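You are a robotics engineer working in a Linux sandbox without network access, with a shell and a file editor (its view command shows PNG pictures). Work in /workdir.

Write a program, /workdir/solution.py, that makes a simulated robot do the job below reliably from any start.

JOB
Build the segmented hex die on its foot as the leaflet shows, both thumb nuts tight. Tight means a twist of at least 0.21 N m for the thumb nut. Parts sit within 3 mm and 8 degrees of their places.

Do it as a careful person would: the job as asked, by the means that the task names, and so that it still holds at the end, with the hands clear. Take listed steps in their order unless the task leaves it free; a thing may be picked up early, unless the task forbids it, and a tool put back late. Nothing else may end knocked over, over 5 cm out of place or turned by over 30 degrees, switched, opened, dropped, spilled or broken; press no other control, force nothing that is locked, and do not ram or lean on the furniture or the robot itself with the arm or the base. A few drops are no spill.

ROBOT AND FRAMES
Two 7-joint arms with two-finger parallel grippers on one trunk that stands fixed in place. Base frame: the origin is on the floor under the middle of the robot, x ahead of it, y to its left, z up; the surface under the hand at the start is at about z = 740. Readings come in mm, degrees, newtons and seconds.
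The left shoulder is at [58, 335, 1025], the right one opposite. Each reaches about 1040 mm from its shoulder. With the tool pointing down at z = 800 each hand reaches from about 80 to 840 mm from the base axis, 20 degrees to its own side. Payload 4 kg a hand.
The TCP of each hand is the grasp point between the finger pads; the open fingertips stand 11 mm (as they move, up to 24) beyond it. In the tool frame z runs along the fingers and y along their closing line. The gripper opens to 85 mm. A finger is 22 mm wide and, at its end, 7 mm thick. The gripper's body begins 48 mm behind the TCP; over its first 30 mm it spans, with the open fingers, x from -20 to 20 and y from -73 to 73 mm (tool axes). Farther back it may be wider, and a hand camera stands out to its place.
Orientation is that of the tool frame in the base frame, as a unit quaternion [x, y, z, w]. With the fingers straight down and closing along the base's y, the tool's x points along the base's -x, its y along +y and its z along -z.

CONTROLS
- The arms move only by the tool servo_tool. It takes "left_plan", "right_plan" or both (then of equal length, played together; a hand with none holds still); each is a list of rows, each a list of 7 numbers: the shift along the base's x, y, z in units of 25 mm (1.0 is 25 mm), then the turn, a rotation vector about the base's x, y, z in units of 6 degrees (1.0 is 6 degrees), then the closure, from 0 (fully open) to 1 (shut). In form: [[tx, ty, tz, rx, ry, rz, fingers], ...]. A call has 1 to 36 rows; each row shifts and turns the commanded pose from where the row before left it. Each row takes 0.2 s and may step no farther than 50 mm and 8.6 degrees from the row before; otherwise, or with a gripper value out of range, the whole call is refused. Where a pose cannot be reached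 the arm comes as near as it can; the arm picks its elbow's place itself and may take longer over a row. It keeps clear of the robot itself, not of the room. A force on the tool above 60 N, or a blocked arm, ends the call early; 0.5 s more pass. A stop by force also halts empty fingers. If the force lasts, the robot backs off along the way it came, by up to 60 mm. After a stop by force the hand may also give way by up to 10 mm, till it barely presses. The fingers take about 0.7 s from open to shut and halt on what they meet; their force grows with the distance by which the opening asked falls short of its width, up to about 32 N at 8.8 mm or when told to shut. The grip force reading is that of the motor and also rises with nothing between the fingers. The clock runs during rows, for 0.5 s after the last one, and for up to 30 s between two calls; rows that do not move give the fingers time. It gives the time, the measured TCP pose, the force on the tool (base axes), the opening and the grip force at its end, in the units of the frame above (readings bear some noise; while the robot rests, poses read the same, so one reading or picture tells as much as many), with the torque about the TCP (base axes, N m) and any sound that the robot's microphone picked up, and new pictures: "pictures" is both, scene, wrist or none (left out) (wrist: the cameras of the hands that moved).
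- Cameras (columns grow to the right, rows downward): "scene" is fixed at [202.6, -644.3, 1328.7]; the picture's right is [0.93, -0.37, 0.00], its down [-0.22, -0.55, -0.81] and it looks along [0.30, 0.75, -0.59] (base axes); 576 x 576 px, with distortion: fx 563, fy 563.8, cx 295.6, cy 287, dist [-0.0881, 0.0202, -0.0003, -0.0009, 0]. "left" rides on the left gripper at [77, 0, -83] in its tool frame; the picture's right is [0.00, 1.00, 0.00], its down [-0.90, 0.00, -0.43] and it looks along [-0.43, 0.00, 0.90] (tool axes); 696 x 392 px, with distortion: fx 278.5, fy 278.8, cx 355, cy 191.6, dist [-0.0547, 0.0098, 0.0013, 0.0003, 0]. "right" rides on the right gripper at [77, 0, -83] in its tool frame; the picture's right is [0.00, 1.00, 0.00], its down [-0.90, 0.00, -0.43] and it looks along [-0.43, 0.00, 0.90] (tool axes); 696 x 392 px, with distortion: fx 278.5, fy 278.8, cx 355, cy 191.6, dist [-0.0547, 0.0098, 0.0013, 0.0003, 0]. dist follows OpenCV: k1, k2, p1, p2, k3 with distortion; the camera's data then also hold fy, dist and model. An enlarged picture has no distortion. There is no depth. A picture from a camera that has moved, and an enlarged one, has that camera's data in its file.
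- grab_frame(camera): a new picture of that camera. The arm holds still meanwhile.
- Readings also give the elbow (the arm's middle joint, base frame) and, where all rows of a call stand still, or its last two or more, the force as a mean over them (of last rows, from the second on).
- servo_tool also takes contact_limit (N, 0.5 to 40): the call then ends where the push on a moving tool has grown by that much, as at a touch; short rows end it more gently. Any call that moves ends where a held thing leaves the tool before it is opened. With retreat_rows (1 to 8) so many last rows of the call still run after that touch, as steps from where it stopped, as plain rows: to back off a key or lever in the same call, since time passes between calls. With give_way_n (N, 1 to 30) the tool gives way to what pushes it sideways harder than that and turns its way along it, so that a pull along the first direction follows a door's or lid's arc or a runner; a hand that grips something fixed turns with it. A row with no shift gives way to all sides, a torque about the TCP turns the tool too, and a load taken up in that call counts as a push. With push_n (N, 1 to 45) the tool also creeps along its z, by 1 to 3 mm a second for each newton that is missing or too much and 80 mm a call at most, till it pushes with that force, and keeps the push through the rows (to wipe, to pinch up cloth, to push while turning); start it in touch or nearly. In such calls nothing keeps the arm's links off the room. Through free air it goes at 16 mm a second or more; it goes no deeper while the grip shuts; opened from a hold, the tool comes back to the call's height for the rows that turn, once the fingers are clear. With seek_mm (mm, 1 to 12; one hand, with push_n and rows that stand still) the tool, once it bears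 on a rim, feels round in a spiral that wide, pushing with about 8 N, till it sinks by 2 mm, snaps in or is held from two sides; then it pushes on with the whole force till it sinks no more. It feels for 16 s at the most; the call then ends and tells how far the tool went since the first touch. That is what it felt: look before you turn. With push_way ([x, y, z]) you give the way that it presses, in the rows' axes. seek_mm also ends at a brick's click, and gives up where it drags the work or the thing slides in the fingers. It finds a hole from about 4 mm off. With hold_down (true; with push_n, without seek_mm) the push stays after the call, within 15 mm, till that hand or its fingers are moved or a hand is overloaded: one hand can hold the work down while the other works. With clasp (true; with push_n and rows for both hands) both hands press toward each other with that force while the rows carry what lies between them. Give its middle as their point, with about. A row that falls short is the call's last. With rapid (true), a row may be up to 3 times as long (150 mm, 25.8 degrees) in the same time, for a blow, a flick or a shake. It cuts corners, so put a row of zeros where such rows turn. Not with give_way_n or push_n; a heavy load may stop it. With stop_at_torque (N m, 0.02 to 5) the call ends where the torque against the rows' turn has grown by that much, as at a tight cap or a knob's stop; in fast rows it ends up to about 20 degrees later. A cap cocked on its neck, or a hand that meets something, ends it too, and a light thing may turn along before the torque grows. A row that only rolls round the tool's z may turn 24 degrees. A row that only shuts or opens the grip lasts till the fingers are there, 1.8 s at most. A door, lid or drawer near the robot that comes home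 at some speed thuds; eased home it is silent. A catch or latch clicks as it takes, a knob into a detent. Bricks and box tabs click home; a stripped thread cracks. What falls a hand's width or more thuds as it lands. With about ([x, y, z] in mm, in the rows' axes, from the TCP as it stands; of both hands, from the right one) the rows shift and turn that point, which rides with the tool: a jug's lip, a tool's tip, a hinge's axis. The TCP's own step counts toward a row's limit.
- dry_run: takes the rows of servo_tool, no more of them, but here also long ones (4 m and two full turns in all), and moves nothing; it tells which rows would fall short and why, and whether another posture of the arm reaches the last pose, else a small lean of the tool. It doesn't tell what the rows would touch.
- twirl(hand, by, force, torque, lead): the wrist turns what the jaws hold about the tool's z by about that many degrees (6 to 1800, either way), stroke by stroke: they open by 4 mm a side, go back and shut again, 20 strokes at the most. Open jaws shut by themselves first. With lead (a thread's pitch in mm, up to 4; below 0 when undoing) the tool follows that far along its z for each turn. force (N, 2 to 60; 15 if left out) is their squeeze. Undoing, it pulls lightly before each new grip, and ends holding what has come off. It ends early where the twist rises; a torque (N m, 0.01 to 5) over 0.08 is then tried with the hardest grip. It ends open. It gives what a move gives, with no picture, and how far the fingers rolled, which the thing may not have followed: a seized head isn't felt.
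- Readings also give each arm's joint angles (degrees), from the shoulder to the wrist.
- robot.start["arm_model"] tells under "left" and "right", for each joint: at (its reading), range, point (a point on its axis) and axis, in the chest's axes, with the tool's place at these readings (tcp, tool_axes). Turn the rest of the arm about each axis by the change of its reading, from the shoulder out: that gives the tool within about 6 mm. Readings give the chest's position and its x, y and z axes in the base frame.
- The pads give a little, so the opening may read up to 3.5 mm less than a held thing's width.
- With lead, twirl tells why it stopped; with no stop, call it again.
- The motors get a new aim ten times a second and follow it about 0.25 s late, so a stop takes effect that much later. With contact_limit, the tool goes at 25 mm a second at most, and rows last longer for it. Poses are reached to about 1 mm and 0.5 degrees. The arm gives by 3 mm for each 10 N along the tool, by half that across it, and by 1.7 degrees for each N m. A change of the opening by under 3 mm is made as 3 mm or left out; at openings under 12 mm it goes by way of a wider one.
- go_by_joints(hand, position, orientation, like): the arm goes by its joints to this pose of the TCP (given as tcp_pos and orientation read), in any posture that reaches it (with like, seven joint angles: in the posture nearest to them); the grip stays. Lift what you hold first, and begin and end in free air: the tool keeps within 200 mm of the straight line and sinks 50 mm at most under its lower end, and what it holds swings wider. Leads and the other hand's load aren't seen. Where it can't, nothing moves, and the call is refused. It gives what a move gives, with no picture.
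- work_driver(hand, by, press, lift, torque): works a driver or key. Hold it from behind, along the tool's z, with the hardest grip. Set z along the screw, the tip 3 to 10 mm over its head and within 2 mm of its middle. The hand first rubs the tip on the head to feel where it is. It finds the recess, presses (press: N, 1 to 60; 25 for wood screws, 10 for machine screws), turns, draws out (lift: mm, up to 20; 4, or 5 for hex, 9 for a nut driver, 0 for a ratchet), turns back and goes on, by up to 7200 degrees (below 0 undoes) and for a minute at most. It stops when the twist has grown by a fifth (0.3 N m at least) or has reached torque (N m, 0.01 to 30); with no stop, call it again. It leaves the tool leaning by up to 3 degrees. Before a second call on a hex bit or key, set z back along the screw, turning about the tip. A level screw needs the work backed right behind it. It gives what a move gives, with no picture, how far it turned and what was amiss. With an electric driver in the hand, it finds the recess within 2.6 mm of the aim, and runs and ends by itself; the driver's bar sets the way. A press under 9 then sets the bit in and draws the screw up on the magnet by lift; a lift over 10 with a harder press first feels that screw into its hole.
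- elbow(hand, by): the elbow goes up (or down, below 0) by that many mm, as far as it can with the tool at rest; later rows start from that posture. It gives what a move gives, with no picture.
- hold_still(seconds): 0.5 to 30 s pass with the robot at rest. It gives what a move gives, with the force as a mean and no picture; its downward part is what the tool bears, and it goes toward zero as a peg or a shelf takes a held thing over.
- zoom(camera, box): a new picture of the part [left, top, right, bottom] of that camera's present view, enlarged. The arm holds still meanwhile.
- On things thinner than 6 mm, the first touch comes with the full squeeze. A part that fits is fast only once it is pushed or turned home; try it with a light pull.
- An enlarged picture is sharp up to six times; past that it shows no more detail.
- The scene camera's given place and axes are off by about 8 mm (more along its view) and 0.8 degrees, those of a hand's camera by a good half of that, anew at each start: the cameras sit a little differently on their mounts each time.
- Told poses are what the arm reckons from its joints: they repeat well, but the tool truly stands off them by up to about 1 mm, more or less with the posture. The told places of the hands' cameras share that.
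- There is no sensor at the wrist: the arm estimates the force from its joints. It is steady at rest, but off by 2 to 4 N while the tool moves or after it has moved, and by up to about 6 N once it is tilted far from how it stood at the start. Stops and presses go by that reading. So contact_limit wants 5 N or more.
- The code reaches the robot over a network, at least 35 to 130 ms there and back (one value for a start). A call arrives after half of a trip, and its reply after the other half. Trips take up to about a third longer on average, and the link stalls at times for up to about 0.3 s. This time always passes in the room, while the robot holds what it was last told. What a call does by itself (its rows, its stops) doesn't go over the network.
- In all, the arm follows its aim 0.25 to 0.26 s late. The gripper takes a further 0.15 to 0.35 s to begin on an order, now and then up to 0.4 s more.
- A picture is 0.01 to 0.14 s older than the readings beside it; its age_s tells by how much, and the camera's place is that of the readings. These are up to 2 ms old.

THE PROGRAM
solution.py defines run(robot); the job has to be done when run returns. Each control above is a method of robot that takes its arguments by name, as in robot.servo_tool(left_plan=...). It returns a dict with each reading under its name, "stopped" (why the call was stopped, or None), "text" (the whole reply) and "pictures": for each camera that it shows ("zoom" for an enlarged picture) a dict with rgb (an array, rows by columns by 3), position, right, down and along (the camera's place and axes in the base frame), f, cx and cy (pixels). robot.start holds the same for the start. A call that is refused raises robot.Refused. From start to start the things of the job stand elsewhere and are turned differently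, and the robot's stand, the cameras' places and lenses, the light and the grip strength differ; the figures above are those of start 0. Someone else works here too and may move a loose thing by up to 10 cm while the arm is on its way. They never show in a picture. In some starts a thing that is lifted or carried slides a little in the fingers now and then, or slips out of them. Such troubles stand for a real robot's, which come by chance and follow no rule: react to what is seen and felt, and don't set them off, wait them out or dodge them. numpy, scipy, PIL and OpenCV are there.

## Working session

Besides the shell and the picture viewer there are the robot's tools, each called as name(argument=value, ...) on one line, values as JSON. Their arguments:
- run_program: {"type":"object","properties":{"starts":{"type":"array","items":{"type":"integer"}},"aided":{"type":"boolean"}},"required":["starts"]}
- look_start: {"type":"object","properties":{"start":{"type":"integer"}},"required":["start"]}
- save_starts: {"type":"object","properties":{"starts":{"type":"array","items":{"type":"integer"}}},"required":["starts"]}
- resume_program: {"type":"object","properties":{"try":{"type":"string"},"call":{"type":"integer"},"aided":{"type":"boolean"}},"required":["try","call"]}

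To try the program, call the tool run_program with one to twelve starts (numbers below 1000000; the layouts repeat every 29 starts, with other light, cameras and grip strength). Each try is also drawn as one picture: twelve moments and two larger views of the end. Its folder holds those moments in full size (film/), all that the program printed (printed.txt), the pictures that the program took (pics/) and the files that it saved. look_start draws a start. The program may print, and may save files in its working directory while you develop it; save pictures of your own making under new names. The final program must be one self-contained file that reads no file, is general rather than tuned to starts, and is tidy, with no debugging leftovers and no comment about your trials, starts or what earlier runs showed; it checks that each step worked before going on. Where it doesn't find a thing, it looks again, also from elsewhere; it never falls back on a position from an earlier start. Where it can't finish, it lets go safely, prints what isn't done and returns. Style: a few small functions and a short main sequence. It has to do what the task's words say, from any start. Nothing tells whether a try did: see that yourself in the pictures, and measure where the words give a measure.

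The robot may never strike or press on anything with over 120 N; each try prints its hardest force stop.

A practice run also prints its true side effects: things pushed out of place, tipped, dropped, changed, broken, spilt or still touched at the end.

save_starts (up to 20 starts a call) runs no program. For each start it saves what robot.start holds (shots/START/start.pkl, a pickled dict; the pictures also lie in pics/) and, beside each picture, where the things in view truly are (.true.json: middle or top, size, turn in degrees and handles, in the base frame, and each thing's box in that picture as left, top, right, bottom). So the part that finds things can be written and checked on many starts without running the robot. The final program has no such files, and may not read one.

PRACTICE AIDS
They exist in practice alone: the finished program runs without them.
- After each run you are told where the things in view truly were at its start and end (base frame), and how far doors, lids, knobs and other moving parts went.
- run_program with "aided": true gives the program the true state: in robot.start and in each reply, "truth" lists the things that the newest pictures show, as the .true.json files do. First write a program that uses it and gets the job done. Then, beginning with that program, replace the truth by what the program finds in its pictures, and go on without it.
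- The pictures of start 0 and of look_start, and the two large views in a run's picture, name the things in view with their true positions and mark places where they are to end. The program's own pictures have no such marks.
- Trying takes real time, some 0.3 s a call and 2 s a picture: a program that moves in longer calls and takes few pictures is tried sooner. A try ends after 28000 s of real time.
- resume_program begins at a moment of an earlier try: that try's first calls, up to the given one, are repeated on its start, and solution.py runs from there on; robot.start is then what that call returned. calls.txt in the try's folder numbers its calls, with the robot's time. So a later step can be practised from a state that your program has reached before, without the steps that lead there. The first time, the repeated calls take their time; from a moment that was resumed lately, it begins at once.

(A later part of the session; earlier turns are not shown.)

run_program(starts=[72,101,73,74,96,88,90,97])

```text
start 72: the program ran to its end; ended at 1330 s after 622 calls; force stops 0; side effects: none; picture: runs/025_start72/film.png
truly, at the start (base frame, mm): carbide segment middle [441.0, 255.0, 770.0], turned 41.0 degrees; carbide segment middle [429.0, -53.0, 770.0], turned -158.0 degrees; carbide segment middle [477.0, -110.0, 770.0], turned -132.0 degrees; carbide segment middle [237.0, 132.0, 748.0], turned 96.0 degrees; carbide segment middle [507.0, 112.0, 770.0], turned -140.0 degrees; carbide segment middle [481.0, -152.0, 770.0], turned -7.0 degrees; stress ring middle [284.0, 55.0, 765.0], turned -125.0 degrees; hexagon setting bar middle [511.0, 48.0, 782.0], turned -63.0 degrees; face washer middle [264.0, 295.0, 752.0], turned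 64.0 degrees; clamp plate middle [493.0, 260.0, 764.0], turned -90.0 degrees; thumb nut middle [359.0, 338.0, 760.0], turned -1.0 degrees; thumb nut middle [401.0, 360.0, 750.0], turned 85.0 degrees; die foot middle [405.0, 60.0, 794.0], turned -90.0 degrees; hex die board middle [405.0, 60.0, 750.0], turned -90.0 degrees; hex die leaflet middle [677.0, -56.0, 873.0], turned -88.0 degrees
truly, at the end (base frame, mm): carbide segment middle [420.0, 51.0, 786.0], turned -31.0 degrees; carbide segment middle [421.0, 68.0, 786.0], turned 29.0 degrees; carbide segment middle [390.0, 70.0, 786.0], turned 149.0 degrees; stress ring middle [405.0, 60.0, 789.0], turned -151.0 degrees; hexagon setting bar middle [406.0, 60.0, 806.0], turned -30.0 degrees; face washer middle [406.0, 60.0, 808.0], turned 77.0 degrees; clamp plate middle [405.0, 60.0, 818.0], turned -91.0 degrees; thumb nut middle [406.0, 110.0, 830.0], turned -63.0 degrees; thumb nut middle [404.0, 10.0, 830.0], turned -35.0 degrees; cloth middle [526.0, -620.0, 761.0], its own corners [[436.0, -705.0, 750.0], [436.0, -599.0, 747.0], [604.0, -615.0, 741.0], [538.0, -723.0, 746.0]], 23% lying open
Trying again: the segment has turned in the fingers.
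Trying again: the segment has turned in the fingers.
The die is built and both thumb nuts are tight.
end real 1396 cpu 84 calls 622 mem 311

start 101: the program ran to its end; ended at 1304 s after 623 calls; force stops 0; side effects: none; picture: runs/025_start101/film.png
truly, at the start (base frame, mm): carbide segment middle [441.0, 255.0, 770.0], turned 41.0 degrees; carbide segment middle [429.0, -53.0, 770.0], turned -158.0 degrees; carbide segment middle [477.0, -110.0, 770.0], turned -132.0 degrees; carbide segment middle [237.0, 132.0, 748.0], turned 96.0 degrees; carbide segment middle [507.0, 112.0, 770.0], turned -140.0 degrees; carbide segment middle [481.0, -152.0, 770.0], turned -7.0 degrees; stress ring middle [284.0, 55.0, 765.0], turned -125.0 degrees; hexagon setting bar middle [511.0, 48.0, 782.0], turned -63.0 degrees; face washer middle [264.0, 295.0, 752.0], turned 64.0 degrees; clamp plate middle [493.0, 260.0, 764.0], turned -90.0 degrees; thumb nut middle [359.0, 338.0, 760.0], turned -1.0 degrees; thumb nut middle [401.0, 360.0, 750.0], turned 85.0 degrees; die foot middle [405.0, 60.0, 794.0], turned -90.0 degrees; hex die board middle [405.0, 60.0, 750.0], turned -90.0 degrees; hex die leaflet middle [677.0, -56.0, 873.0], turned -88.0 degrees
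truly, at the end (base frame, mm): carbide segment middle [406.0, 78.0, 786.0], turned 89.0 degrees; carbide segment middle [420.0, 69.0, 786.0], turned 29.0 degrees; carbide segment middle [390.0, 52.0, 786.0], turned -153.0 degrees; carbide segment middle [390.0, 69.0, 786.0], turned 148.0 degrees; carbide segment middle [420.0, 52.0, 786.0], turned -31.0 degrees; stress ring middle [405.0, 60.0, 789.0], turned -112.0 degrees; hexagon setting bar middle [405.0, 61.0, 806.0], turned -91.0 degrees; face washer middle [405.0, 60.0, 808.0], turned 19.0 degrees; clamp plate middle [406.0, 60.0, 818.0], turned -91.0 degrees; thumb nut middle [406.0, 110.0, 830.0], turned -61.0 degrees; thumb nut middle [405.0, 10.0, 830.0], turned -34.0 degrees; cloth middle [526.0, -620.0, 761.0], its own corners [[436.0, -705.0, 750.0], [436.0, -599.0, 747.0], [604.0, -615.0, 741.0], [538.0, -723.0, 746.0]], 23% lying open
Trying again: the segment has turned in the fingers.
Trying again: the segment has turned in the fingers.
Trying again: the segment has turned in the fingers.
The die is built and both thumb nuts are tight.
end real 1418 cpu 84 calls 623 mem 313

start 73: the program ran to its end; ended at 1790 s after 842 calls; force stops 0; side effects: none; picture: runs/025_start73/film.png
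truly, at the start (base frame, mm): carbide segment middle [470.0, -419.0, 770.0], turned -90.0 degrees; carbide segment middle [312.0, -401.0, 770.0], turned -1.0 degrees; carbide segment middle [420.0, -453.0, 747.0], turned 178.0 degrees; carbide segment middle [295.0, -179.0, 770.0], turned 138.0 degrees; carbide segment middle [420.0, -252.0, 770.0], turned 172.0 degrees; carbide segment middle [246.0, -239.0, 747.0], turned 99.0 degrees; stress ring middle [299.0, 7.0, 765.0], turned 10.0 degrees; hexagon setting bar middle [567.0, -292.0, 750.0], turned -104.0 degrees; face washer middle [280.0, -89.0, 756.0], turned -9.0 degrees; clamp plate middle [493.0, 60.0, 764.0], turned -90.0 degrees; thumb nut middle [497.0, -212.0, 760.0], turned 88.0 degrees; thumb nut middle [412.0, -1.0, 760.0], turned -15.0 degrees; hex die leaflet middle [716.0, -109.0, 873.0], turned -87.0 degrees; die foot middle [405.0, -140.0, 794.0], turned -90.0 degrees; hex die board middle [405.0, -140.0, 750.0], turned -90.0 degrees
truly, at the end (base frame, mm): carbide segment middle [405.0, -157.0, 786.0], turned -90.0 degrees; carbide segment middle [406.0, -122.0, 786.0], turned 89.0 degrees; carbide segment middle [420.0, -149.0, 786.0], turned -30.0 degrees; carbide segment middle [420.0, -131.0, 786.0], turned 30.0 degrees; stress ring middle [405.0, -140.0, 789.0], turned -17.0 degrees; hexagon setting bar middle [406.0, -140.0, 806.0], turned 149.0 degrees; face washer middle [405.0, -139.0, 808.0], turned -44.0 degrees; clamp plate middle [405.0, -140.0, 818.0], turned -90.0 degrees; thumb nut middle [405.0, -190.0, 830.0], turned 56.0 degrees; thumb nut middle [405.0, -90.0, 830.0], turned -49.0 degrees; cloth middle [526.0, -820.0, 761.0], its own corners [[436.0, -905.0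, 750.0], [436.0, -799.0, 747.0], [604.0, -814.0, 741.0], [539.0, -923.0, 746.0]], 23% lying open
Trying again: the segment has left the fingers.
Trying again: the segment has turned in the fingers.
Trying again: the segment has left the fingers.
Trying again: the segment has turned in the fingers.
Trying again: the segment has left the fingers.
Trying again: the segment has left the fingers.
Trying again: the segment has left the fingers.
Trying again: the hex bar has left the fingers.
The die is built and both thumb nuts are tight.
end real 2119 cpu 200 calls 842 mem 314

start 74: the program ran to its end; ended at 1320 s after 602 calls; force stops 0; side effects: none; picture: runs/025_start74/film.png
truly, at the start (base frame, mm): carbide segment middle [425.0, -168.0, 770.0], turned 69.0 degrees; carbide segment middle [283.0, -231.0, 770.0], turned -146.0 degrees; carbide segment middle [506.0, -290.0, 770.0], turned 79.0 degrees; carbide segment middle [254.0, -74.0, 747.0], turned -90.0 degrees; carbide segment middle [473.0, -118.0, 770.0], turned 152.0 degrees; carbide segment middle [359.0, -307.0, 770.0], turned 47.0 degrees; stress ring middle [300.0, 6.0, 765.0], turned 1.0 degrees; hexagon setting bar middle [429.0, -323.0, 782.0], turned 70.0 degrees; face washer middle [283.0, 113.0, 756.0], turned 146.0 degrees; clamp plate middle [493.0, 160.0, 764.0], turned -90.0 degrees; thumb nut middle [525.0, -51.0, 760.0], turned -110.0 degrees; thumb nut middle [386.0, 62.0, 760.0], turned 28.0 degrees; die foot middle [405.0, -40.0, 794.0], turned -90.0 degrees; hex die leaflet middle [674.0, -3.0, 873.0], turned -91.0 degrees; hex die board middle [405.0, -40.0, 750.0], turned -90.0 degrees
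truly, at the end (base frame, mm): carbide segment middle [420.0, -32.0, 786.0], turned 29.0 degrees; carbide segment middle [420.0, -49.0, 786.0], turned -32.0 degrees; carbide segment middle [390.0, -31.0, 786.0], turned 149.0 degrees; carbide segment middle [390.0, -49.0, 786.0], turned -151.0 degrees; carbide segment middle [405.0, -57.0, 786.0], turned -91.0 degrees; carbide segment middle [405.0, -23.0, 786.0], turned 88.0 degrees; stress ring middle [405.0, -40.0, 789.0], turned 15.0 degrees; hexagon setting bar middle [405.0, -40.0, 806.0], turned 89.0 degrees; face washer middle [405.0, -39.0, 808.0], turned 116.0 degrees; clamp plate middle [406.0, -40.0, 818.0], turned -90.0 degrees; thumb nut middle [405.0, -90.0, 830.0], turned -155.0 degrees; thumb nut middle [406.0, 10.0, 830.0], turned -1.0 degrees; cloth middle [526.0, -720.0, 761.0], its own corners [[436.0, -805.0, 750.0], [436.0, -699.0, 747.0], [604.0, -714.0, 741.0], [538.0, -823.0, 746.0]], 23% lying open
The die is built and both thumb nuts are tight.
end real 1414 cpu 76 calls 602 mem 314

start 96: the program ran to its end; ended at 909 s after 398 calls; force stops 0; side effects: none; picture: runs/025_start96/film.png
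truly, at the start (base frame, mm): carbide segment middle [520.0, -6.0, 770.0], turned -62.0 degrees; carbide segment middle [464.0, -311.0, 770.0], turned -177.0 degrees; carbide segment middle [276.0, -112.0, 770.0], turned 138.0 degrees; carbide segment middle [377.0, -290.0, 770.0], turned -165.0 degrees; carbide segment middle [244.0, -319.0, 747.0], turned 105.0 degrees; carbide segment middle [444.0, -212.0, 770.0], turned 58.0 degrees; stress ring middle [300.0, 45.0, 765.0], turned -159.0 degrees; hexagon setting bar middle [318.0, -360.0, 750.0], turned -38.0 degrees; face washer middle [397.0, 216.0, 756.0], turned 114.0 degrees; clamp plate middle [493.0, 160.0, 764.0], turned -90.0 degrees; thumb nut middle [300.0, -70.0, 760.0], turned 171.0 degrees; thumb nut middle [265.0, 245.0, 752.0], turned 167.0 degrees; hex die leaflet middle [671.0, -37.0, 873.0], turned -86.0 degrees; die foot middle [405.0, -40.0, 794.0], turned -90.0 degrees; hex die board middle [405.0, -40.0, 750.0], turned -90.0 degrees
truly, at the end (base frame, mm): carbide segment middle [420.0, -31.0, 786.0], turned 30.0 degrees; carbide segment middle [406.0, -57.0, 786.0], turned -90.0 degrees; carbide segment middle [390.0, -31.0, 786.0], turned 150.0 degrees; carbide segment middle [405.0, -22.0, 786.0], turned 89.0 degrees; carbide segment middle [253.0, -240.0, 747.0], turned 28.0 degrees; carbide segment middle [420.0, -48.0, 786.0], turned -30.0 degrees; stress ring middle [300.0, 45.0, 765.0], turned -159.0 degrees; hexagon setting bar middle [318.0, -360.0, 750.0], turned -38.0 degrees; face washer middle [397.0, 216.0, 756.0], turned 114.0 degrees; clamp plate middle [493.0, 160.0, 764.0], turned -90.0 degrees; thumb nut middle [300.0, -70.0, 760.0], turned 171.0 degrees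; thumb nut middle [265.0, 245.0, 752.0], turned 167.0 degrees; cloth middle [526.0, -720.0, 761.0], its own corners [[436.0, -805.0, 750.0], [436.0, -699.0, 747.0], [604.0, -714.0, 741.0], [538.0, -823.0, 746.0]], 23% lying open
Trying again: the segment has left the fingers.
Trying again: the right hand cannot get there.
Trying again: the right hand cannot get there.
Trying again: the right hand cannot get there.
Trying again: the right hand cannot get there.
Trying again: the right hand cannot get there.
Trying again: the right hand cannot get there.
Trying again: the right hand cannot get there.
Trying again: the right hand cannot get there.
Trying again: the right hand cannot get there.
Trying again: the right hand cannot get there.
Trying again: the right hand cannot get there.
Trying again: the right hand cannot get there.
Trying again: the right hand cannot get there.
Trying again: the right hand cannot get there.
Trying again: the right hand cannot get there.
Trying again: the right hand cannot get there.
Trying again: the right hand cannot get there.
Trying again: the right hand cannot get there.
Trying again: the right hand cannot get there.
Trying again: the right hand cannot get there.
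Not done: segment, stress ring, hex bar, washer, clamp plate, thumb nut, thumb nut.
end real 941 cpu 151 calls 398 mem 315

start 88: the program ran to its end; ended at 1673 s after 763 calls; force stops 0; side effects: none; picture: runs/025_start88/film.png
truly, at the start (base frame, mm): carbide segment middle [250.0, -302.0, 747.0], turned -72.0 degrees; carbide segment middle [335.0, 102.0, 770.0], turned 162.0 degrees; carbide segment middle [296.0, -17.0, 770.0], turned 83.0 degrees; carbide segment middle [566.0, -41.0, 747.0], turned -54.0 degrees; carbide segment middle [283.0, -210.0, 770.0], turned -90.0 degrees; carbide segment middle [513.0, -247.0, 770.0], turned 48.0 degrees; stress ring middle [409.0, 238.0, 765.0], turned -176.0 degrees; hexagon setting bar middle [319.0, 47.0, 782.0], turned 69.0 degrees; face washer middle [301.0, -107.0, 756.0], turned 97.0 degrees; clamp plate middle [493.0, 160.0, 764.0], turned -90.0 degrees; thumb nut middle [265.0, 96.0, 750.0], turned 62.0 degrees; thumb nut middle [513.0, 5.0, 760.0], turned 151.0 degrees; hex die leaflet middle [684.0, -70.0, 873.0], turned -86.0 degrees; die foot middle [405.0, -40.0, 794.0], turned -90.0 degrees; hex die board middle [405.0, -40.0, 750.0], turned -90.0 degrees
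truly, at the end (base frame, mm): carbide segment middle [390.0, -48.0, 786.0], turned -149.0 degrees; carbide segment middle [421.0, -32.0, 786.0], turned 29.0 degrees; carbide segment middle [420.0, -49.0, 786.0], turned -30.0 degrees; carbide segment middle [405.0, -57.0, 786.0], turned -90.0 degrees; stress ring middle [405.0, -40.0, 789.0], turned 156.0 degrees; hexagon setting bar middle [405.0, -40.0, 806.0], turned 149.0 degrees; face washer middle [406.0, -40.0, 808.0], turned 90.0 degrees; clamp plate middle [405.0, -40.0, 818.0], turned -90.0 degrees; thumb nut middle [405.0, -90.0, 830.0], turned -46.0 degrees; thumb nut middle [405.0, 10.0, 830.0], turned 111.0 degrees; cloth middle [526.0, -720.0, 761.0], its own corners [[436.0, -805.0, 750.0], [436.0, -699.0, 747.0], [604.0, -714.0, 741.0], [538.0, -823.0, 746.0]], 23% lying open
Trying again: the segment has left the fingers.
Trying again: the segment has left the fingers.
Trying again: the segment had to be pushed.
Trying again: the segment has turned in the fingers.
Trying again: the hex bar has left the fingers.
The die is built and both thumb nuts are tight.
end real 1912 cpu 153 calls 763 mem 313

start 90: the program ran to its end; ended at 1210 s after 583 calls; force stops 0; side effects: none; picture: runs/025_start90/film.png
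truly, at the start (base frame, mm): carbide segment middle [287.0, -6.0, 770.0], turned -114.0 degrees; carbide segment middle [547.0, -198.0, 758.0], turned -168.0 degrees; carbide segment middle [291.0, -179.0, 770.0], turned 64.0 degrees; carbide segment middle [389.0, -228.0, 770.0], turned 145.0 degrees; carbide segment middle [525.0, -56.0, 770.0], turned 124.0 degrees; carbide segment middle [499.0, -136.0, 770.0], turned 70.0 degrees; stress ring middle [381.0, 69.0, 765.0], turned -88.0 degrees; hexagon setting bar middle [474.0, -82.0, 782.0], turned 144.0 degrees; face washer middle [428.0, 142.0, 756.0], turned 8.0 degrees; clamp plate middle [493.0, 160.0, 764.0], turned -90.0 degrees; thumb nut middle [544.0, 16.0, 752.0], turned -125.0 degrees; thumb nut middle [488.0, 24.0, 760.0], turned -179.0 degrees; die foot middle [405.0, -40.0, 794.0], turned -90.0 degrees; hex die board middle [405.0, -40.0, 750.0], turned -90.0 degrees; hex die leaflet middle [711.0, -103.0, 873.0], turned -94.0 degrees
truly, at the end (base frame, mm): carbide segment middle [420.0, -31.0, 786.0], turned 30.0 degrees; carbide segment middle [390.0, -48.0, 786.0], turned -150.0 degrees; carbide segment middle [405.0, -23.0, 786.0], turned 90.0 degrees; carbide segment middle [390.0, -31.0, 786.0], turned 149.0 degrees; carbide segment middle [420.0, -49.0, 786.0], turned -31.0 degrees; stress ring middle [405.0, -40.0, 789.0], turned -88.0 degrees; hexagon setting bar middle [405.0, -40.0, 806.0], turned 149.0 degrees; face washer middle [405.0, -40.0, 808.0], turned -10.0 degrees; clamp plate middle [405.0, -40.0, 818.0], turned -91.0 degrees; thumb nut middle [404.0, -90.0, 830.0], turned 75.0 degrees; thumb nut middle [405.0, 10.0, 830.0], turned 140.0 degrees; cloth middle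 [526.0, -720.0, 761.0], its own corners [[436.0, -805.0, 750.0], [436.0, -699.0, 747.0], [604.0, -715.0, 741.0], [538.0, -823.0, 746.0]], 23% lying open
The die is built and both thumb nuts are tight.
end real 1334 cpu 73 calls 583 mem 313

start 97: the program ran to its end; ended at 1644 s after 758 calls; force stops 0; side effects: none; picture: runs/025_start97/film.png
truly, at the start (base frame, mm): carbide segment middle [331.0, -238.0, 770.0], turned -95.0 degrees; carbide segment middle [528.0, -320.0, 770.0], turned -42.0 degrees; carbide segment middle [295.0, -152.0, 747.0], turned -92.0 degrees; carbide segment middle [504.0, -242.0, 770.0], turned 38.0 degrees; carbide segment middle [507.0, -367.0, 770.0], turned 130.0 degrees; carbide segment middle [557.0, -283.0, 770.0], turned 113.0 degrees; stress ring middle [350.0, -63.0, 765.0], turned -24.0 degrees; hexagon setting bar middle [328.0, -326.0, 782.0], turned 164.0 degrees; face washer middle [339.0, 46.0, 756.0], turned -54.0 degrees; clamp plate middle [543.0, 110.0, 764.0], turned -90.0 degrees; thumb nut middle [359.0, 169.0, 760.0], turned 35.0 degrees; thumb nut middle [568.0, -29.0, 760.0], turned -45.0 degrees; die foot middle [455.0, -90.0, 794.0], turned -90.0 degrees; hex die board middle [455.0, -90.0, 750.0], turned -90.0 degrees; hex die leaflet middle [725.0, -15.0, 873.0], turned -86.0 degrees
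truly, at the end (base frame, mm): carbide segment middle [455.0, -72.0, 786.0], turned 89.0 degrees; carbide segment middle [455.0, -107.0, 786.0], turned -91.0 degrees; carbide segment middle [440.0, -98.0, 786.0], turned -151.0 degrees; carbide segment middle [440.0, -81.0, 786.0], turned 150.0 degrees; carbide segment middle [470.0, -99.0, 786.0], turned -32.0 degrees; carbide segment middle [471.0, -82.0, 786.0], turned 26.0 degrees; stress ring middle [455.0, -90.0, 789.0], turned 22.0 degrees; hexagon setting bar middle [455.0, -90.0, 806.0], turned -92.0 degrees; face washer middle [455.0, -91.0, 808.0], turned -70.0 degrees; clamp plate middle [455.0, -89.0, 818.0], turned -91.0 degrees; thumb nut middle [455.0, -140.0, 830.0], turned 2.0 degrees; thumb nut middle [456.0, -40.0, 830.0], turned -83.0 degrees; cloth middle [576.0, -770.0, 761.0], its own corners [[486.0, -855.0, 750.0], [486.0, -749.0, 747.0], [654.0, -765.0, 741.0], [588.0, -873.0, 746.0]], 23% lying open
Trying again: the stress ring has left the fingers.
Trying again: the hex bar has left the fingers.
Trying again: the hex bar has left the fingers.
Trying again: the washer has left the fingers.
Trying again: the thumb nut has left the fingers.
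The die is built and both thumb nuts are tight.
end real 1962 cpu 140 calls 758 mem 314
```

```bash
cd /workdir && tail -90 runs/025_start96/notes.txt | cut -c1-260 | head -60; cat src/f_plan.py
```

```text
[251] == step 5 advance clock 531.80 real 590 cpu 73
[255] close segment 0.80 [ 252.8  -238.97  746.01] [ 1.   -0.08  0.  ] None
[255] TROUBLE the right hand cannot get there
[255] == step 5 recover clock 543.30 real 600 cpu 75
[260] around [ 252.7  -238.9   760.28] ((ent 0.75 [ 253 -239  746] 90) (bar 0.75 [ 318 -358  751] 90))
[260] == step 5 advance clock 552.90 real 611 cpu 79
[264] close segment 0.81 [ 253.01 -238.96  746.01] [ 1.   -0.08  0.  ] None
[264] TROUBLE the right hand cannot get there
[264] == step 5 recover clock 564.90 real 620 cpu 80
[268] around [ 253.54 -238.63  760.28] ((bar 0.71 [ 318 -358  749] 90) (ent 0.74 [ 253 -239  746] 90))
[268] == step 5 advance clock 574.20 real 633 cpu 83
[272] close segment 0.77 [ 252.88 -239.2   746.01] [ 1.   -0.08 -0.  ] None
[272] TROUBLE the right hand cannot get there
[272] == step 5 recover clock 586.00 real 642 cpu 84
[276] around [ 253.1  -238.6   760.28] ((bar 0.72 [ 318 -359  749] 90) (ent 0.76 [ 253 -239  746] 90))
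[276] == step 5 advance clock 595.20 real 653 cpu 88
[280] close segment 0.80 [ 252.85 -239.16  746.01] [ 1.   -0.08 -0.  ] None
[280] TROUBLE the right hand cannot get there
[280] == step 5 recover clock 607.00 real 662 cpu 89
[284] around [ 253.34 -238.62  760.28] ((bar 0.71 [ 318 -358  752] 90) (ent 0.75 [ 253 -239  748] 90))
[284] == step 5 advance clock 616.30 real 673 cpu 92
[288] close segment 0.79 [ 252.73 -239.06  746.01] [ 1.   -0.08  0.  ] None
[288] TROUBLE the right hand cannot get there
[288] == step 5 recover clock 627.70 real 681 cpu 93
[292] around [ 253.59 -238.44  760.28] ((bar 0.72 [ 318 -359  749] 90) (ent 0.75 [ 253 -239  746] 90))
[292] == step 5 advance clock 637.00 real 692 cpu 97
[296] close segment 0.80 [ 252.78 -238.87  746.01] [ 1.   -0.08  0.  ] None
[296] TROUBLE the right hand cannot get there
[296] == step 5 recover clock 648.50 real 702 cpu 98
[300] around [ 253.04 -238.63  760.28] ((bar 0.72 [ 318 -359  749] 90) (ent 0.73 [ 253 -239  746] 90))
[300] == step 5 advance clock 656.70 real 711 cpu 101
[304] close segment 0.76 [ 252.65 -238.92  746.01] [ 1.   -0.08  0.  ] None
[304] TROUBLE the right hand cannot get there
[304] == step 5 recover clock 667.80 real 721 cpu 102
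[308] around [ 253.51 -238.87  760.28] ((bar 0.73 [ 318 -358  751] 90) (ent 0.74 [ 253 -239  746] 90))
[308] == step 5 advance clock 677.10 real 732 cpu 105
[312] close segment 0.77 [ 252.94 -238.95  746.01] [ 1.   -0.09 -0.  ] None
[312] TROUBLE the right hand cannot get there
[312] == step 5 recover clock 688.20 real 741 cpu 106
[316] around [ 253.07 -239.04  760.28] ((bar 0.73 [ 317 -358  752] 90) (ent 0.74 [ 253 -239  746] 90))
[316] == step 5 advance clock 697.60 real 753 cpu 109
[320] close segment 0.77 [ 252.89 -238.88  746.01] [ 1.   -0.09 -0.  ] None
[320] TROUBLE the right hand cannot get there
[320] == step 5 recover clock 708.80 real 763 cpu 111
[324] around [ 252.63 -239.11  760.28] ((bar 0.73 [ 317 -358  753] 90) (ent 0.74 [ 253 -239  748] 90))
[324] == step 5 advance clock 718.40 real 775 cpu 114
[328] close segment 0.76 [ 252.97 -238.86  746.01] [ 1.   -0.09  0.  ] None
[328] TROUBLE the right hand cannot get there
[328] == step 5 recover clock 729.50 real 784 cpu 115
[332] around [ 253.13 -239.21  760.28] ((bar 0.73 [ 317 -358  752] 90) (ent 0.73 [ 253 -239  746] 90))
[332] == step 5 advance clock 738.90 real 796 cpu 118
[336] close segment 0.75 [ 252.83 -239.05  746.01] [ 1.   -0.09  0.  ] None
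[336] TROUBLE the right hand cannot get there
[336] == step 5 recover clock 750.30 real 806 cpu 120
[340] around [ 252.87 -238.74  760.28] ((bar 0.73 [ 317 -358  752] 90) (ent 0.75 [ 253 -239  746] 90))
[340] == step 5 advance clock 759.70 real 815 cpu 123
[344] close segment 0.77 [ 252.91 -238.94  746.01] [ 1.   -0.09  0.  ] None
[344] TROUBLE the right hand cannot get there
[344] == step 5 recover clock 770.60 real 823 cpu 124
[348] around [ 253.33 -238.91  760.28] ((bar 0.73 [ 317 -358  752] 90) (ent 0.73 [ 253 -239  746] 90))


# ---------------------------------------------------------------- planning grips

BODY = np.array([[[-20, -76, -95], [20, 76, -48]], [[-43, -43, -260], [43, 43, -82]],
                 [[-57, -18, -123], [-31, 18, -83]], [[30, -24, -125], [101, 24, -82]],
                 [[30, -46, -166], [82, 46, -145]], [[-50, -50, -360], [50, 50, -260]]])
PAD_HALF, PAD_LENGTH = 11, 37
SPARE_GAP = 8


def box_points(box, spacing):
    axes = [np.linspace(low, high, int(np.ceil((high - low) / spacing)) + 1) for low, high in box.T]
    points = np.stack(np.meshgrid(*axes), -1).reshape(-1, 3)
    return points[((points == box[0]) | (points == box[1])).any(1)]


@functools.lru_cache(None)
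def tool_points(gap):
    """Points all over the hand, in the tool's frame."""
    fingers = [box_points(box, 4 if k % 5 < 2 else 9) for k, box in enumerate(finger_boxes(gap))]
    return np.concatenate(fingers + [box_points(box + [[-3], [3]], 14) for box in BODY])


def clearance(heights, T, points):
    """How far the points, moved by a pose, stay over a height map."""
    points = moved(T, points)
    return (points[:, 2] - height_at(heights, points)).min()


def way_out(tool):
    """The steepest direction in which open jaws leave what lies between them."""
    return unit(Z - tool[:3, 1] * tool[2, 1])


@functools.lru_cache(None)
def pinch(part, azimuth):
    """The width of a part between the jaws, the points that they touch on either side, and their middle."""
    closing = turn(Z, azimuth) @ Y
    shape, sides, extremes = part.shape, [], []
    for way in (closing, -closing):
        short = (shape.points @ way).max() - shape.points @ way
        facing = np.maximum(shape.first @ way, shape.second @ way) > 0.96
        sides.append(shape.points[(short < 0.35) | facing & (short < 1.6) & (not part.round)])
        extremes.append(shape.points[short < 0.35].mean(0))
    return round(float(np.ptp(shape.points @ closing)), 1), sides, sum(extremes) / 2 * [1, 1, 0]


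def grip(part, azimuth, pitch, height, depth):
    """The tool's pose in a part's frame, its tips `depth` beyond the point at `height` on the line of touch."""
    width, _, middle = pinch(part, azimuth)
    rotation = turn(Z, azimuth) @ turn(Y, pitch) @ DOWN
    return pose(middle + [0, 0, height] + rotation[:, 2] * (depth - tip_reach(width)), rotation)


def weakness(part, azimuth, G):
    """How poorly the pads hold a part: by how little they overlap it, and how far off its middle."""
    width, sides, _ = pinch(part, azimuth)
    worst = 0
    for side in sides:
        points = moved(inverse(G), side)
        behind = tip_reach(width) - points[:, 2]
        margins = np.minimum(PAD_HALF - np.abs(points[:, 0]), np.minimum(behind, PAD_LENGTH - behind))
        held = side[margins > 0]
        if len(held) < 3 or margins.max() < 1.2:
            return np.inf
        span = np.ptp(held, axis=0).max()
        worst = max(worst, 3 / min(margins.max(), 5) + 8 / np.clip(span, 1, 16) + abs(held[:, 2].mean()) / 25)
    return worst


def room_to_take(heights, tool, width):
    """How far the hand stays over the obstacles as it comes in open and shuts."""
    open_points = tool_points(width + SPARE_GAP)
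    return min(clearance(heights, tool, tool_points(width)), clearance(heights, tool, open_points),
               clearance(heights, shifted(tool, 12 * way_out(tool)), open_points))


def tilt_of(tool):
    return angle_between(tool[:3, 2], -Z)


class Move:
    """A way to take a thing: its pose, the tool's pose in its frame, and how it may be set down on the way."""

    def __init__(self, cost, T, G, width, downs=(), floor=False):
        self.cost, self.T, self.G, self.width, self.downs, self.floor = cost, T, G, width, downs, floor
        self.hand = self.joints = None


def both_ways(part, azimuth):
    """A pinch, and the same from the other side if the part's symmetry does not give that."""
    return (azimuth, azimuth + 180)[:1 + len(part.spins) % 2]


def building_grips(thing, heights):
    """The grips from which a thing can be built in straight away."""
    part, moves = thing.part, []
    for T, (rank, tip) in itertools.product(part.alike(thing.pose), enumerate(part.tips)):
        for azimuth in both_ways(part, part.pinches[0]):
            G, width = grip(part, azimuth, 0, tip, 0), pinch(part, azimuth)[0]
            if tilt_of(T @ G) < 40 and room_to_take(heights, T @ G, width) > 0.8:
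                moves.append(Move(rank + 2 * abs((T @ G)[2, 1]), T, G, width))
    return moves


def turning_grips(thing, heights):
    """The grips from which a thing can be set down upright or, failing that, nearer to it or somewhere else."""
    part, moves = thing.part, []
    for T, azimuth in itertools.product(part.alike(thing.pose)[::1 + part.round], part.pinches):
        lying, sides = -T[2, :3], [turn(Z, azimuth) @ way for way in (X, -X) if T[2, 2] < -0.5]
        landings = [(0, -Z, 1.5), *((2, side, 1.5) for side in sides), (2.5, -Z, -2.4), (7, lying, -2.4)]
        closing, width = T[:3, :3] @ turn(Z, azimuth) @ Y, pinch(part, azimuth)[0]
        if abs(closing[2]) > 0.65 or part.flips and T[2, 2] < -0.5:
            continue
        if abs(closing[2]) < min(0.2, 4.8 / width):
            T = pose(T[:3, 3], aligning(closing, closing * [1, 1, 0]) @ T[:3, :3])
        for azimuth, pitch in itertools.product(both_ways(part, azimuth), range(-180, 180, 5)):
            if tilt_of(T @ grip(part, azimuth, pitch, 0, 0)) > 50:
                continue
            for height, depth in itertools.product(np.linspace(-part.half, part.half, 3 if part.round else 9), (9, 5)):
                tool = T @ grip(part, azimuth, pitch, height, depth)
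                lift = max(0, 0.5 - room_to_take(heights, tool, width))
                G = inverse(T) @ shifted(tool, lift * way_out(tool) / way_out(tool)[2])
                cost = weakness(part, azimuth, G) + tilt_of(tool) / 100 + 10 * abs(closing[2])
                for extra, down, least_room in landings if cost < np.inf else ():
                    landed = landing_pose(part, down) @ G
                    room = moved(landed, tool_points(width))[:, 2].min()
                    if room > least_room and tilt_of(landed) < 76:
                        floor = room_to_take(heights, T @ G, width) < 0.6 and weakness(part, azimuth, G) > 1.9
                        cost += extra + tilt_of(landed) / 100 + 1 / max(room, 1.5)
                        moves.append(Move(cost, T, G, width, (down, lying), floor))
                        break
    return sorted(moves, key=lambda move: move.cost)


def landing_pose(part, down):
    """A part's pose on a floor through the origin, with one of its own directions pointing down."""
    rotation = aligning(down, -Z)
    return pose([0, 0, -(part.shape.points @ rotation[2]).min()], rotation)


def room_over(heights, level):
    """A map of the distance to the nearest thing that is higher than a level."""
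    return cv2.distanceTransform((heights < level).astype(np.uint8), cv2.DIST_L2, 5)


def free_spots(bench, heights, radius):
    """Places on the board with this much room around them."""
    spots = moved(bench.foot, list(itertools.product(range(-260, 261, 20), range(-108, 109, 18), [BOARD_Z])))
    return spots[height_at(room_over(heights, spots[0, 2] + 1), spots) > radius]


def handy(hand, heights, T):
    """Whether a part that rests in this pose is easy to take again: from above or, if it lies, aslant from its top."""
    axis = T[:3, 2] if T[2, 2] > -0.9 else Z
    rotation = turn(Z, heading(axis)) @ turn(Y, angle_between(axis, Z) / 2) @ DOWN
    tools = [pose(T[:3, 3] + 22 * Z, rotation @ turn(Z, yaw)) for yaw in (0, 180)]
    return any(clearance(heights, tool, tool_points(40)) > 0 and hand.posture(tool)[1] < 2 for tool in tools)


def plan_landing(bench, heights, hand, part, G, down, start, fall=4):
    """The tool's pose for setting a held part down on the board, from `fall` over it at the most, or None."""
    landed, options = landing_pose(part, down) @ G, []
    points = tool_points(round(np.ptp(moved(inverse(G), part.skin)[:, 1])) + SPARE_GAP)
    short = max(0, 1.5 - moved(landed, points)[:, 2].min())
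    if short > fall:
        return None
    spots = free_spots(bench, heights, part.shape.radius + 22)
    for spot in spots[np.argsort(np.linalg.norm(spots - hand.chain(start)[0][:3, 3], axis=1))]:
        for yaw in range(0, 360, 30):
            tool = pose(spot + short * Z, turn(Z, yaw)) @ landed
            if clearance(heights, tool, points) > 1:
                joints, strain = hand.posture(tool)
                if joints is not None and hand.posture(shifted(tool, [0, 0, 70]))[0] is not None:
                    awkward = not handy(hand, heights, tool @ inverse(G))
                    options.append((awkward, strain + np.abs(joints - start).sum() / 200, len(options), tool))
        if sum(not option[0] for option in options) > 40:
            break
    return min(options)[-1] if options else None


def build_poses(part, place, G):
    """The tool's poses for building a part in, where the fingers keep off the studs."""
    tools = [place @ spin @ G for spin in part.spins]
    if part in (P_RING, P_WASHER):
        tools = [tool for tool in tools if abs(tool[:3, 1] @ place[:3, 0]) < 0.6]
    return tools


def plan_move(bench, hands, thing, place):
    """The easiest way to take a thing toward its place with one of the hands, or None."""
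    heights, options = widened(bench.obstacles(but=thing), 2), []

    def reached(moves):
        for move, (rank, hand) in itertools.product(moves, enumerate(hands)):
            tool = move.T @ move.G
            joints, strain = hand.posture(tool)
            if joints is not None and hand.posture(shifted(tool, 60 * way_out(tool)))[0] is not None:
                move = copy.copy(move)
                move.hand, move.joints = hand, joints
                move.cost += rank + strain + np.abs(joints - hand.joints).sum() / 600
                yield move

    ends = {}
    for move in reached(building_grips(thing, heights)):
        key = move.hand, move.G.tobytes()
        if key not in ends:
            ends[key] = [move.hand.posture(tool) for tool in build_poses(thing.part, place, move.G)]
        move.cost += min(strain + (np.abs(joints - move.joints).sum() / 400 if strain < np.inf else 0)
                         for joints, strain in ends[key])
        if move.cost < np.inf:
            options.append(move)
    if options:
        return min(options, key=lambda move: move.cost)
    for move in sorted(itertools.islice(reached(turning_grips(thing, heights)), 80), key=lambda move: move.cost)[::4]:
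        if plan_landing(bench, heights, move.hand, thing.part, move.G, move.downs[0], move.joints) is not None:
            move.cost += 10
            return move
    return None
```

```bash
cd /workdir && grep -n "step 5" runs/025_start96/notes.txt | head -3; sed -n 1,200p runs/025_start96/notes.txt | cut -c1-240 | awk '/step 4 advance/{f=1} f' | head -50; cat tmp/lib.py; cat tmp/t18.py; cat tmp/t20.py
```

```text
80:[213] == step 5 advance clock 445.40 real 501 cpu 58
86:[228] == step 5 recover clock 477.40 real 530 cpu 61
88:[235] == step 5 advance clock 490.40 real 544 cpu 64
[185] == step 4 advance clock 400.00 real 459 cpu 56
[190] close segment 0.80 [ 376.67 -289.1   769.28] [ 0. -0. -1.] (right 1.87 () False)
[193] last look (85.19 0.73) [-0.33 -0.41  0.03]
[196] gripped 13.50 13.60 [ 0.02  0.4  -0.37] 0.00 44.00
[198] load 0.77 [ 0.1  -0.12 -0.36] [-0.06 -0.25 -0.04] (86.45 70.10 60.78 70.59)
[200] load 0.68 [-0.22  0.    0.41] [0.16 0.22 0.05] (74.17 61.96 61.91 0.15)
[200] foot [-0.02  0.33  0.08] 0.01 (452.14 0.60)
[204] lowered segment [ 0.16  0.47 10.88] tips 28.13
[207] dropped in 0.00
[213] foot seen (1172.80 0.63)
[213] sits 4 segment 0.72 [-0.28  0.11 -0.32] 0.77
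[213] sits 0 segment 0.64 [ 0.48 -0.19 -0.05] 0.31
[213] sits 1 segment 0.66 [-0.2   0.16 -0.22] 0.50
[213] sits 2 segment 0.72 [-0.64  0.01 -0.56] 2.04
[213] sits 3 segment 0.66 [-0.18  0.19 -0.26] 0.61
[213] SITS NOT 5 segment 0.24 [ 1.26 -0.58  0.35] 6.48
[213] == step 5 advance clock 445.40 real 501 cpu 58
[218] close segment 0.67 [ 243.97 -318.38  746.12] [-1.    0.01 -0.  ] (right 12.67 ([-0. -0. -1.] [-1.   -0.01  0.  ]) False)
[221] last look (78.54 0.68) [-0.3  -0.35  0.01]
[224] gripped 23.50 23.70 [0.08 0.15 0.26] 40.00 43.90
[226] load 0.70 [-0.1   0.   -0.62] [ 0.04 -0.14  0.42] (80.09 42.47 23.07 69.66)
[228] TROUBLE the segment has left the fingers
[228] == step 5 recover clock 477.40 real 530 cpu 61
[235] around [ 312.29 -232.82  760.28] ((bar 0.72 [ 318 -359  749] 90) (ent 0.74 [ 253 -239  748] 90) (nut 0.59 [299 -70 759] 0))
[235] == step 5 advance clock 490.40 real 544 cpu 64
[239] close segment 0.78 [ 253.01 -239.13  746.01] [ 1.   -0.08 -0.  ] None
[239] TROUBLE the right hand cannot get there
[239] == step 5 recover clock 500.60 real 552 cpu 65
[243] around [ 253.47 -238.54  760.28] ((bar 0.73 [ 318 -359  749] 90) (ent 0.76 [ 253 -239  746] 90))
[243] == step 5 advance clock 510.30 real 564 cpu 69
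[247] close segment 0.77 [ 252.97 -238.87  746.01] [ 1.   -0.08  0.  ] None
[247] TROUBLE the right hand cannot get there
[247] == step 5 recover clock 522.00 real 575 cpu 70
[251] around [ 253.02 -238.95  760.28] ((bar 0.72 [ 318 -358  751] 90) (ent 0.75 [ 253 -239  746] 90))
[251] == step 5 advance clock 531.80 real 590 cpu 73
[255] close segment 0.80 [ 252.8  -238.97  746.01] [ 1.   -0.08  0.  ] None
[255] TROUBLE the right hand cannot get there
[255] == step 5 recover clock 543.30 real 600 cpu 75
[260] around [ 252.7  -238.9   760.28] ((ent 0.75 [ 253 -239  746] 90) (bar 0.75 [ 318 -358  751] 90))
[260] == step 5 advance clock 552.90 real 611 cpu 79
[264] close segment 0.81 [ 253.01 -238.96  746.01] [ 1.   -0.08  0.  ] None
[264] TROUBLE the right hand cannot get there
[264] == step 5 recover clock 564.90 real 620 cpu 80
[268] around [ 253.54 -238.63  760.28] ((bar 0.71 [ 318 -358  749] 90) (ent 0.74 [ 253 -239  746] 90))
[268] == step 5 advance clock 574.20 real 633 cpu 83
[272] close segment 0.77 [ 252.88 -239.2   746.01] [ 1.   -0.08 -0.  ] None
[272] TROUBLE the right hand cannot get there
[272] == step 5 recover clock 586.00 real 642 cpu 84
[276] around [ 253.1  -238.6   760.28] ((bar 0.72 [ 318 -359  749] 90) (ent 0.76 [ 253 -239  746] 90))
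[276] == step 5 advance clock 595.20 real 653 cpu 88
import pickle, glob, time, sys, json
import os
for _f in sorted(glob.glob('/workdir/src/*.py')): exec(compile(open(_f).read(),_f,'exec'))
np.set_printoptions(precision=2,suppress=True,linewidth=200)
def load(run): return pickle.load(open(f'/workdir/runs/{run}/log.pkl','rb'))
def mkview(e,mount=None): return View(e['pic'],e['tool'],e['mount'] if mount is None else mount,e['gap'])
def mont(ims,name,cols=2):
    h,w=max(i.shape[0] for i in ims),max(i.shape[1] for i in ims); rows=(len(ims)+cols-1)//cols; o=np.zeros((rows*h,cols*w,3),np.uint8)
    for k,i in enumerate(ims): o[k//cols*h:k//cols*h+i.shape[0],k%cols*w:k%cols*w+i.shape[1]]=i
    cv2.imwrite(name,o[...,::-1])
def draw(v,items,sc=1,im=None,col=(255,0,0)):
    im=cv2.resize(v.rgb,None,fx=sc,fy=sc,interpolation=cv2.INTER_CUBIC) if im is None else im
    for S,T in items:
        idx=v.shown(S,T)
        for u,w in v.project(moved(T,S.points[idx])): cv2.circle(im,(int(round((u+.5)*sc*4-2)),int(round((w+.5)*sc*4-2))),2,col,-1,cv2.LINE_AA,2)
    return im
def crop(v,im,p,mm,size=230):
    sc=im.shape[1]/v.rgb.shape[1]; u=(v.project(np.array(p,float))+.5)*sc-.5; k=size/(mm*v.scale(p)*sc)
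    return cv2.warpAffine(im,np.array([[k,0,size/2-k*u[0]],[0,k,size/2-k*u[1]]]),(size,size),flags=cv2.INTER_CUBIC)
NAMES={'carbide segment':P_SEGMENT,'stress ring':P_RING,'hexagon setting bar':P_BAR,'face washer':P_WASHER,'clamp plate':P_PLATE,'thumb nut':P_NUT}
def tilt(T): return angle_between(T[:3,2],Z)
def match(th,truth):
    c=[t for t in truth if NAMES.get(t['name']) is th.part]; t=min(c,key=lambda t:np.linalg.norm(th.centre-t['centre'])); return t,np.linalg.norm(th.centre-t['centre'])
def views_of(run):
    out={}
    for e in load(run):
        if e['tag']=='view': out[e['call']]=e
    return out
def getview(run,e):
    rgb=cv2.imread(f"/workdir/runs/{run}/pics/{PICNO(run,e['call']):03d}_zoom.png")[...,::-1].copy()
    return View(dict(rgb=rgb,f=e['f'],cx=e['c'][0],cy=e['c'][1]),e['tool'],e['mount'],e['gap'])
def PICNO(run,call): return call
def state(run,call=None):
    st=[e for e in load(run) if e['tag']=='state' and (call is None or e['call']<=call)][-1]; b=Bench(st['foot'])
    if st['leaflet'] is not None: b.stand_leaflet(st['leaflet'])
    b.loose=[Thing(PARTS[k],*r) for k,*r in st['loose']]; b.built={s:Thing(PARTS[k],*r) for s,(k,*r) in st['built'].items()}
    return b
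def note(*a,**k): pass
def all_views(run,only=None):
    V=[e for e in load(run) if e['tag']=='view']; P=sorted(glob.glob(f'/workdir/runs/{run}/pics/*zoom.png'),key=lambda p:int(os.path.basename(p).split('_')[0])); out={}
    for e,p in zip(V,P):
        if only is None or only(e['call']):
            out[e['call']]=View(dict(rgb=cv2.imread(p)[...,::-1].copy(),f=e['f'],cx=e['c'][0],cy=e['c'][1]),e['tool'],e['mount'],e['gap']); out[e['call']].e=e
    return out
class Rb: pass
def hands_of(st):
    rb=Rb(); rb.start=pickle.load(open(f'/workdir/shots/{st}/start.pkl','rb')); H=[Hand(rb,'right'),Hand(rb,'left')]; H[0].other,H[1].other=H[::-1]; return H
def showplan(B,H,t,step=None):
    t0=time.process_time(); part=t.part; F=B.foot
    place=B.place(step if step is not None else [k for k,(q,p) in enumerate(PLACES) if q is part][0]); h=H[int(t.centre[1]>0)]; m=plan_move(B,[h,h.other],t,place)
    if m is None: return print('   NO PLAN',part.name,t.centre,t.pose[2,:3],'%.1fs'%(time.process_time()-t0))
    tool=m.T@m.G; s='   %s %s down%s %s cost %.1f tilt %.0f cz %.2f w %.1f'%(part.name,t.centre-F[:3,3],-t.pose[2,:3],m.hand.side,m.cost,tilt_of(tool),tool[2,1],m.width)
    if m.downs:
        la=plan_landing(B,widened(B.obstacles(t),2),m.hand,part,m.G,m.downs[0],m.joints)
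        s+=' -> down %s land %s axis %s tip %s'%(m.downs[0],la[:3,3]-F[:3,3],la[:3,2],moved(m.G,[0,0,tip_reach(m.width)]))
        h=m.hand; h.aim=h.pose=shifted(tool,45*way_out(tool)); h.joints=h.posture(h.aim)[0]; h.gap=m.width; h.load=Thing(part,inverse(m.G))
        out=[]; h.line=lambda T,step,via: out.extend(via+[T]); glide(h,shifted(la,22*Z),B.obstacles(t))
        s+=' path %d zmax %.0f'%(len(out),max(moved(T@h.load.pose,part.skin)[:,2].min() for T in out)-F[2,3]+24); h.load=None
    print(s,'%.1fs'%(time.process_time()-t0)); return m
import os; os.environ['OMP_NUM_THREADS']=os.environ['OPENBLAS_NUM_THREADS']='1'
exec(open('/workdir/tmp/lib.py').read())
cv2.setNumThreads(1)
import multiprocessing as mp
H=hands_of(14)
STANCES={P_SEGMENT:[-Z,X,-X,turn(Z,120)@X],P_RING:[-Z,X],P_BAR:[-Z,X],P_WASHER:[-Z,X],P_PLATE:[-Z],P_NUT:[-Z,Z,X,tipped(50)]}
def make(seed):
    rng=np.random.default_rng(seed)
    F=pose([rng.choice([405,405,455,505,555]),rng.choice([-140,-90,-40,10,60]),776],turn(Z,-90)); B=Bench(F)
    B.stand_leaflet(pose(F[:3,3]+[250,rng.uniform(-120,120),99],aligning(Z,np.array([-np.sin(np.radians(30)),0,np.cos(np.radians(30))]))@np.eye(3)) if False else LEAF(F,rng))
    part=[P_SEGMENT,P_SEGMENT,P_RING,P_BAR,P_WASHER,P_PLATE,P_NUT,P_NUT][rng.integers(8)]; k=rng.integers(len(STANCES[part])) if rng.random()<.6 else 0
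    while True:
        p=F[:3,3]+[rng.uniform(-220,220),rng.uniform(-380,380),0]
        T=pose(p,turn(Z,rng.uniform(0,360)))@landing_pose(part,STANCES[part][k]); T[2,3]-=F[2,3]
        sk=moved(T,part.skin); ring=np.array([sk+[a,b,0] for a in(-8,8) for b in (-8,8)]).reshape(-1,3); h=height_at(B.fixed,ring)
        if np.ptp(h)<1 and h.max()<755 and sk[:,0].min()>185: T[2,3]+=h.max(); break
    return B,Thing(part,T,100,1),k
L0=state('023_start14')
def LEAF(F,rng): return shifted(L0.leaflet,F[:3,3]-L0.foot[:3,3]+[0,rng.uniform(0,200),0])
class Stop(Exception): pass
def job(seed):
    B,t,k=make(seed); part=t.part; step=[s for s,(q,p) in enumerate(PLACES) if q is part][0]
    out='%d foot%s %s k%d %s'%(seed,B.foot[:2,3],part.name,k,np.round(t.centre)); n=0; res='LOOP'
    for h in H: h.joints=h.posture(upright_tool([430,230*h.sign,1060],20*h.sign))[0]; h.pose=h.aim=h.chain(h.joints)[0]
    for n in range(6):
        B.loose=[t]; h=H[int(t.centre[1]>0)]
        class V: pass
        def view(point,span,h=h): v=V(); v.eye=moved(h.pose,h.mount[:3,3]); return v
        h.view=view; h.jaws=lambda g:None
        def trav(hand,goal,heights): hand.pose=goal; hand.joints=hand.posture(goal)[0]
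        globals()['travel']=trav
        nv=len(close_views(h,B,t.centre))
        if nv<2: out+=' VIEWS%d'%nv
        m=plan_move(B,[h,h.other],t,B.place(step))
        if m is None: res='NOPLAN'; break
        if not m.downs: res='ok'; break
        la=plan_landing(B,widened(B.obstacles(t),2),m.hand,part,m.G,m.downs[0],m.joints)
        t=Thing(part,la@inverse(m.G),100,1); out+=' -> %s(%.0f)'%(np.round(t.centre[:2]),tilt(t.pose))
    return res,n,out
if __name__=='__main__':
    a,b=map(int,sys.argv[1:3])
    with mp.Pool(os.cpu_count()) as P: R=P.map(job,range(a,b) if len(sys.argv)<4 else [int(x) for x in sys.argv[3].split(",")],1)
    import collections; print(collections.Counter((r[0],r[1]) for r in R))
    for r in R:
        if r[0]!='ok' or r[1]>2 or 'VIEWS' in r[2]: print(*r)
exec(open('/workdir/tmp/t18.py').read().split("if __name__")[0].replace("B.loose=[t]; h=","B.loose=B.rest+[t]; h=").replace("nv=len(close_views(h,B,t.centre))","nv=2"))
def make(seed):
    rng=np.random.default_rng(seed); st=int(rng.choice([0,1,4,5,6,8,12,17]))
    lp,ls=pickle.load(open(f'tmp/bench{st}.pkl','rb')); B=Bench(pickle.load(open('tmp/mounts.pkl','rb'))[st,'right'][1]); B.stand_leaflet(lp); B.loose=[Thing(PARTS[k],*r) for k,*r in ls]
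    part=[P_SEGMENT,P_SEGMENT,P_SEGMENT,P_BAR,P_NUT][rng.integers(5)]; k=rng.integers(1,len(STANCES[part]))
    keep=[t for p in PARTS for t in B.likely(p)]; keep.remove(B.likely(part)[0]); B.loose=B.rest=keep; hs=B.obstacles(); F=B.foot
    while True:
        p=F[:3,3]+[rng.uniform(-170,170),rng.uniform(-200,200),0]
        T=pose(p,turn(Z,rng.uniform(0,360)))@landing_pose(part,STANCES[part][k]); T[2,3]-=F[2,3]
        sk=moved(T,part.skin); ring=np.array([sk+[a,b,0] for a in(-2,2) for b in (-2,2)]).reshape(-1,3); h=height_at(hs,ring)
        if np.ptp(h)<1 and h.max()<755 and sk[:,0].min()>185: T[2,3]+=h.max(); break
    return B,Thing(part,T,1000,1),k
exec("if __name__"+open('/workdir/tmp/t18.py').read().split("if __name__")[1])
```

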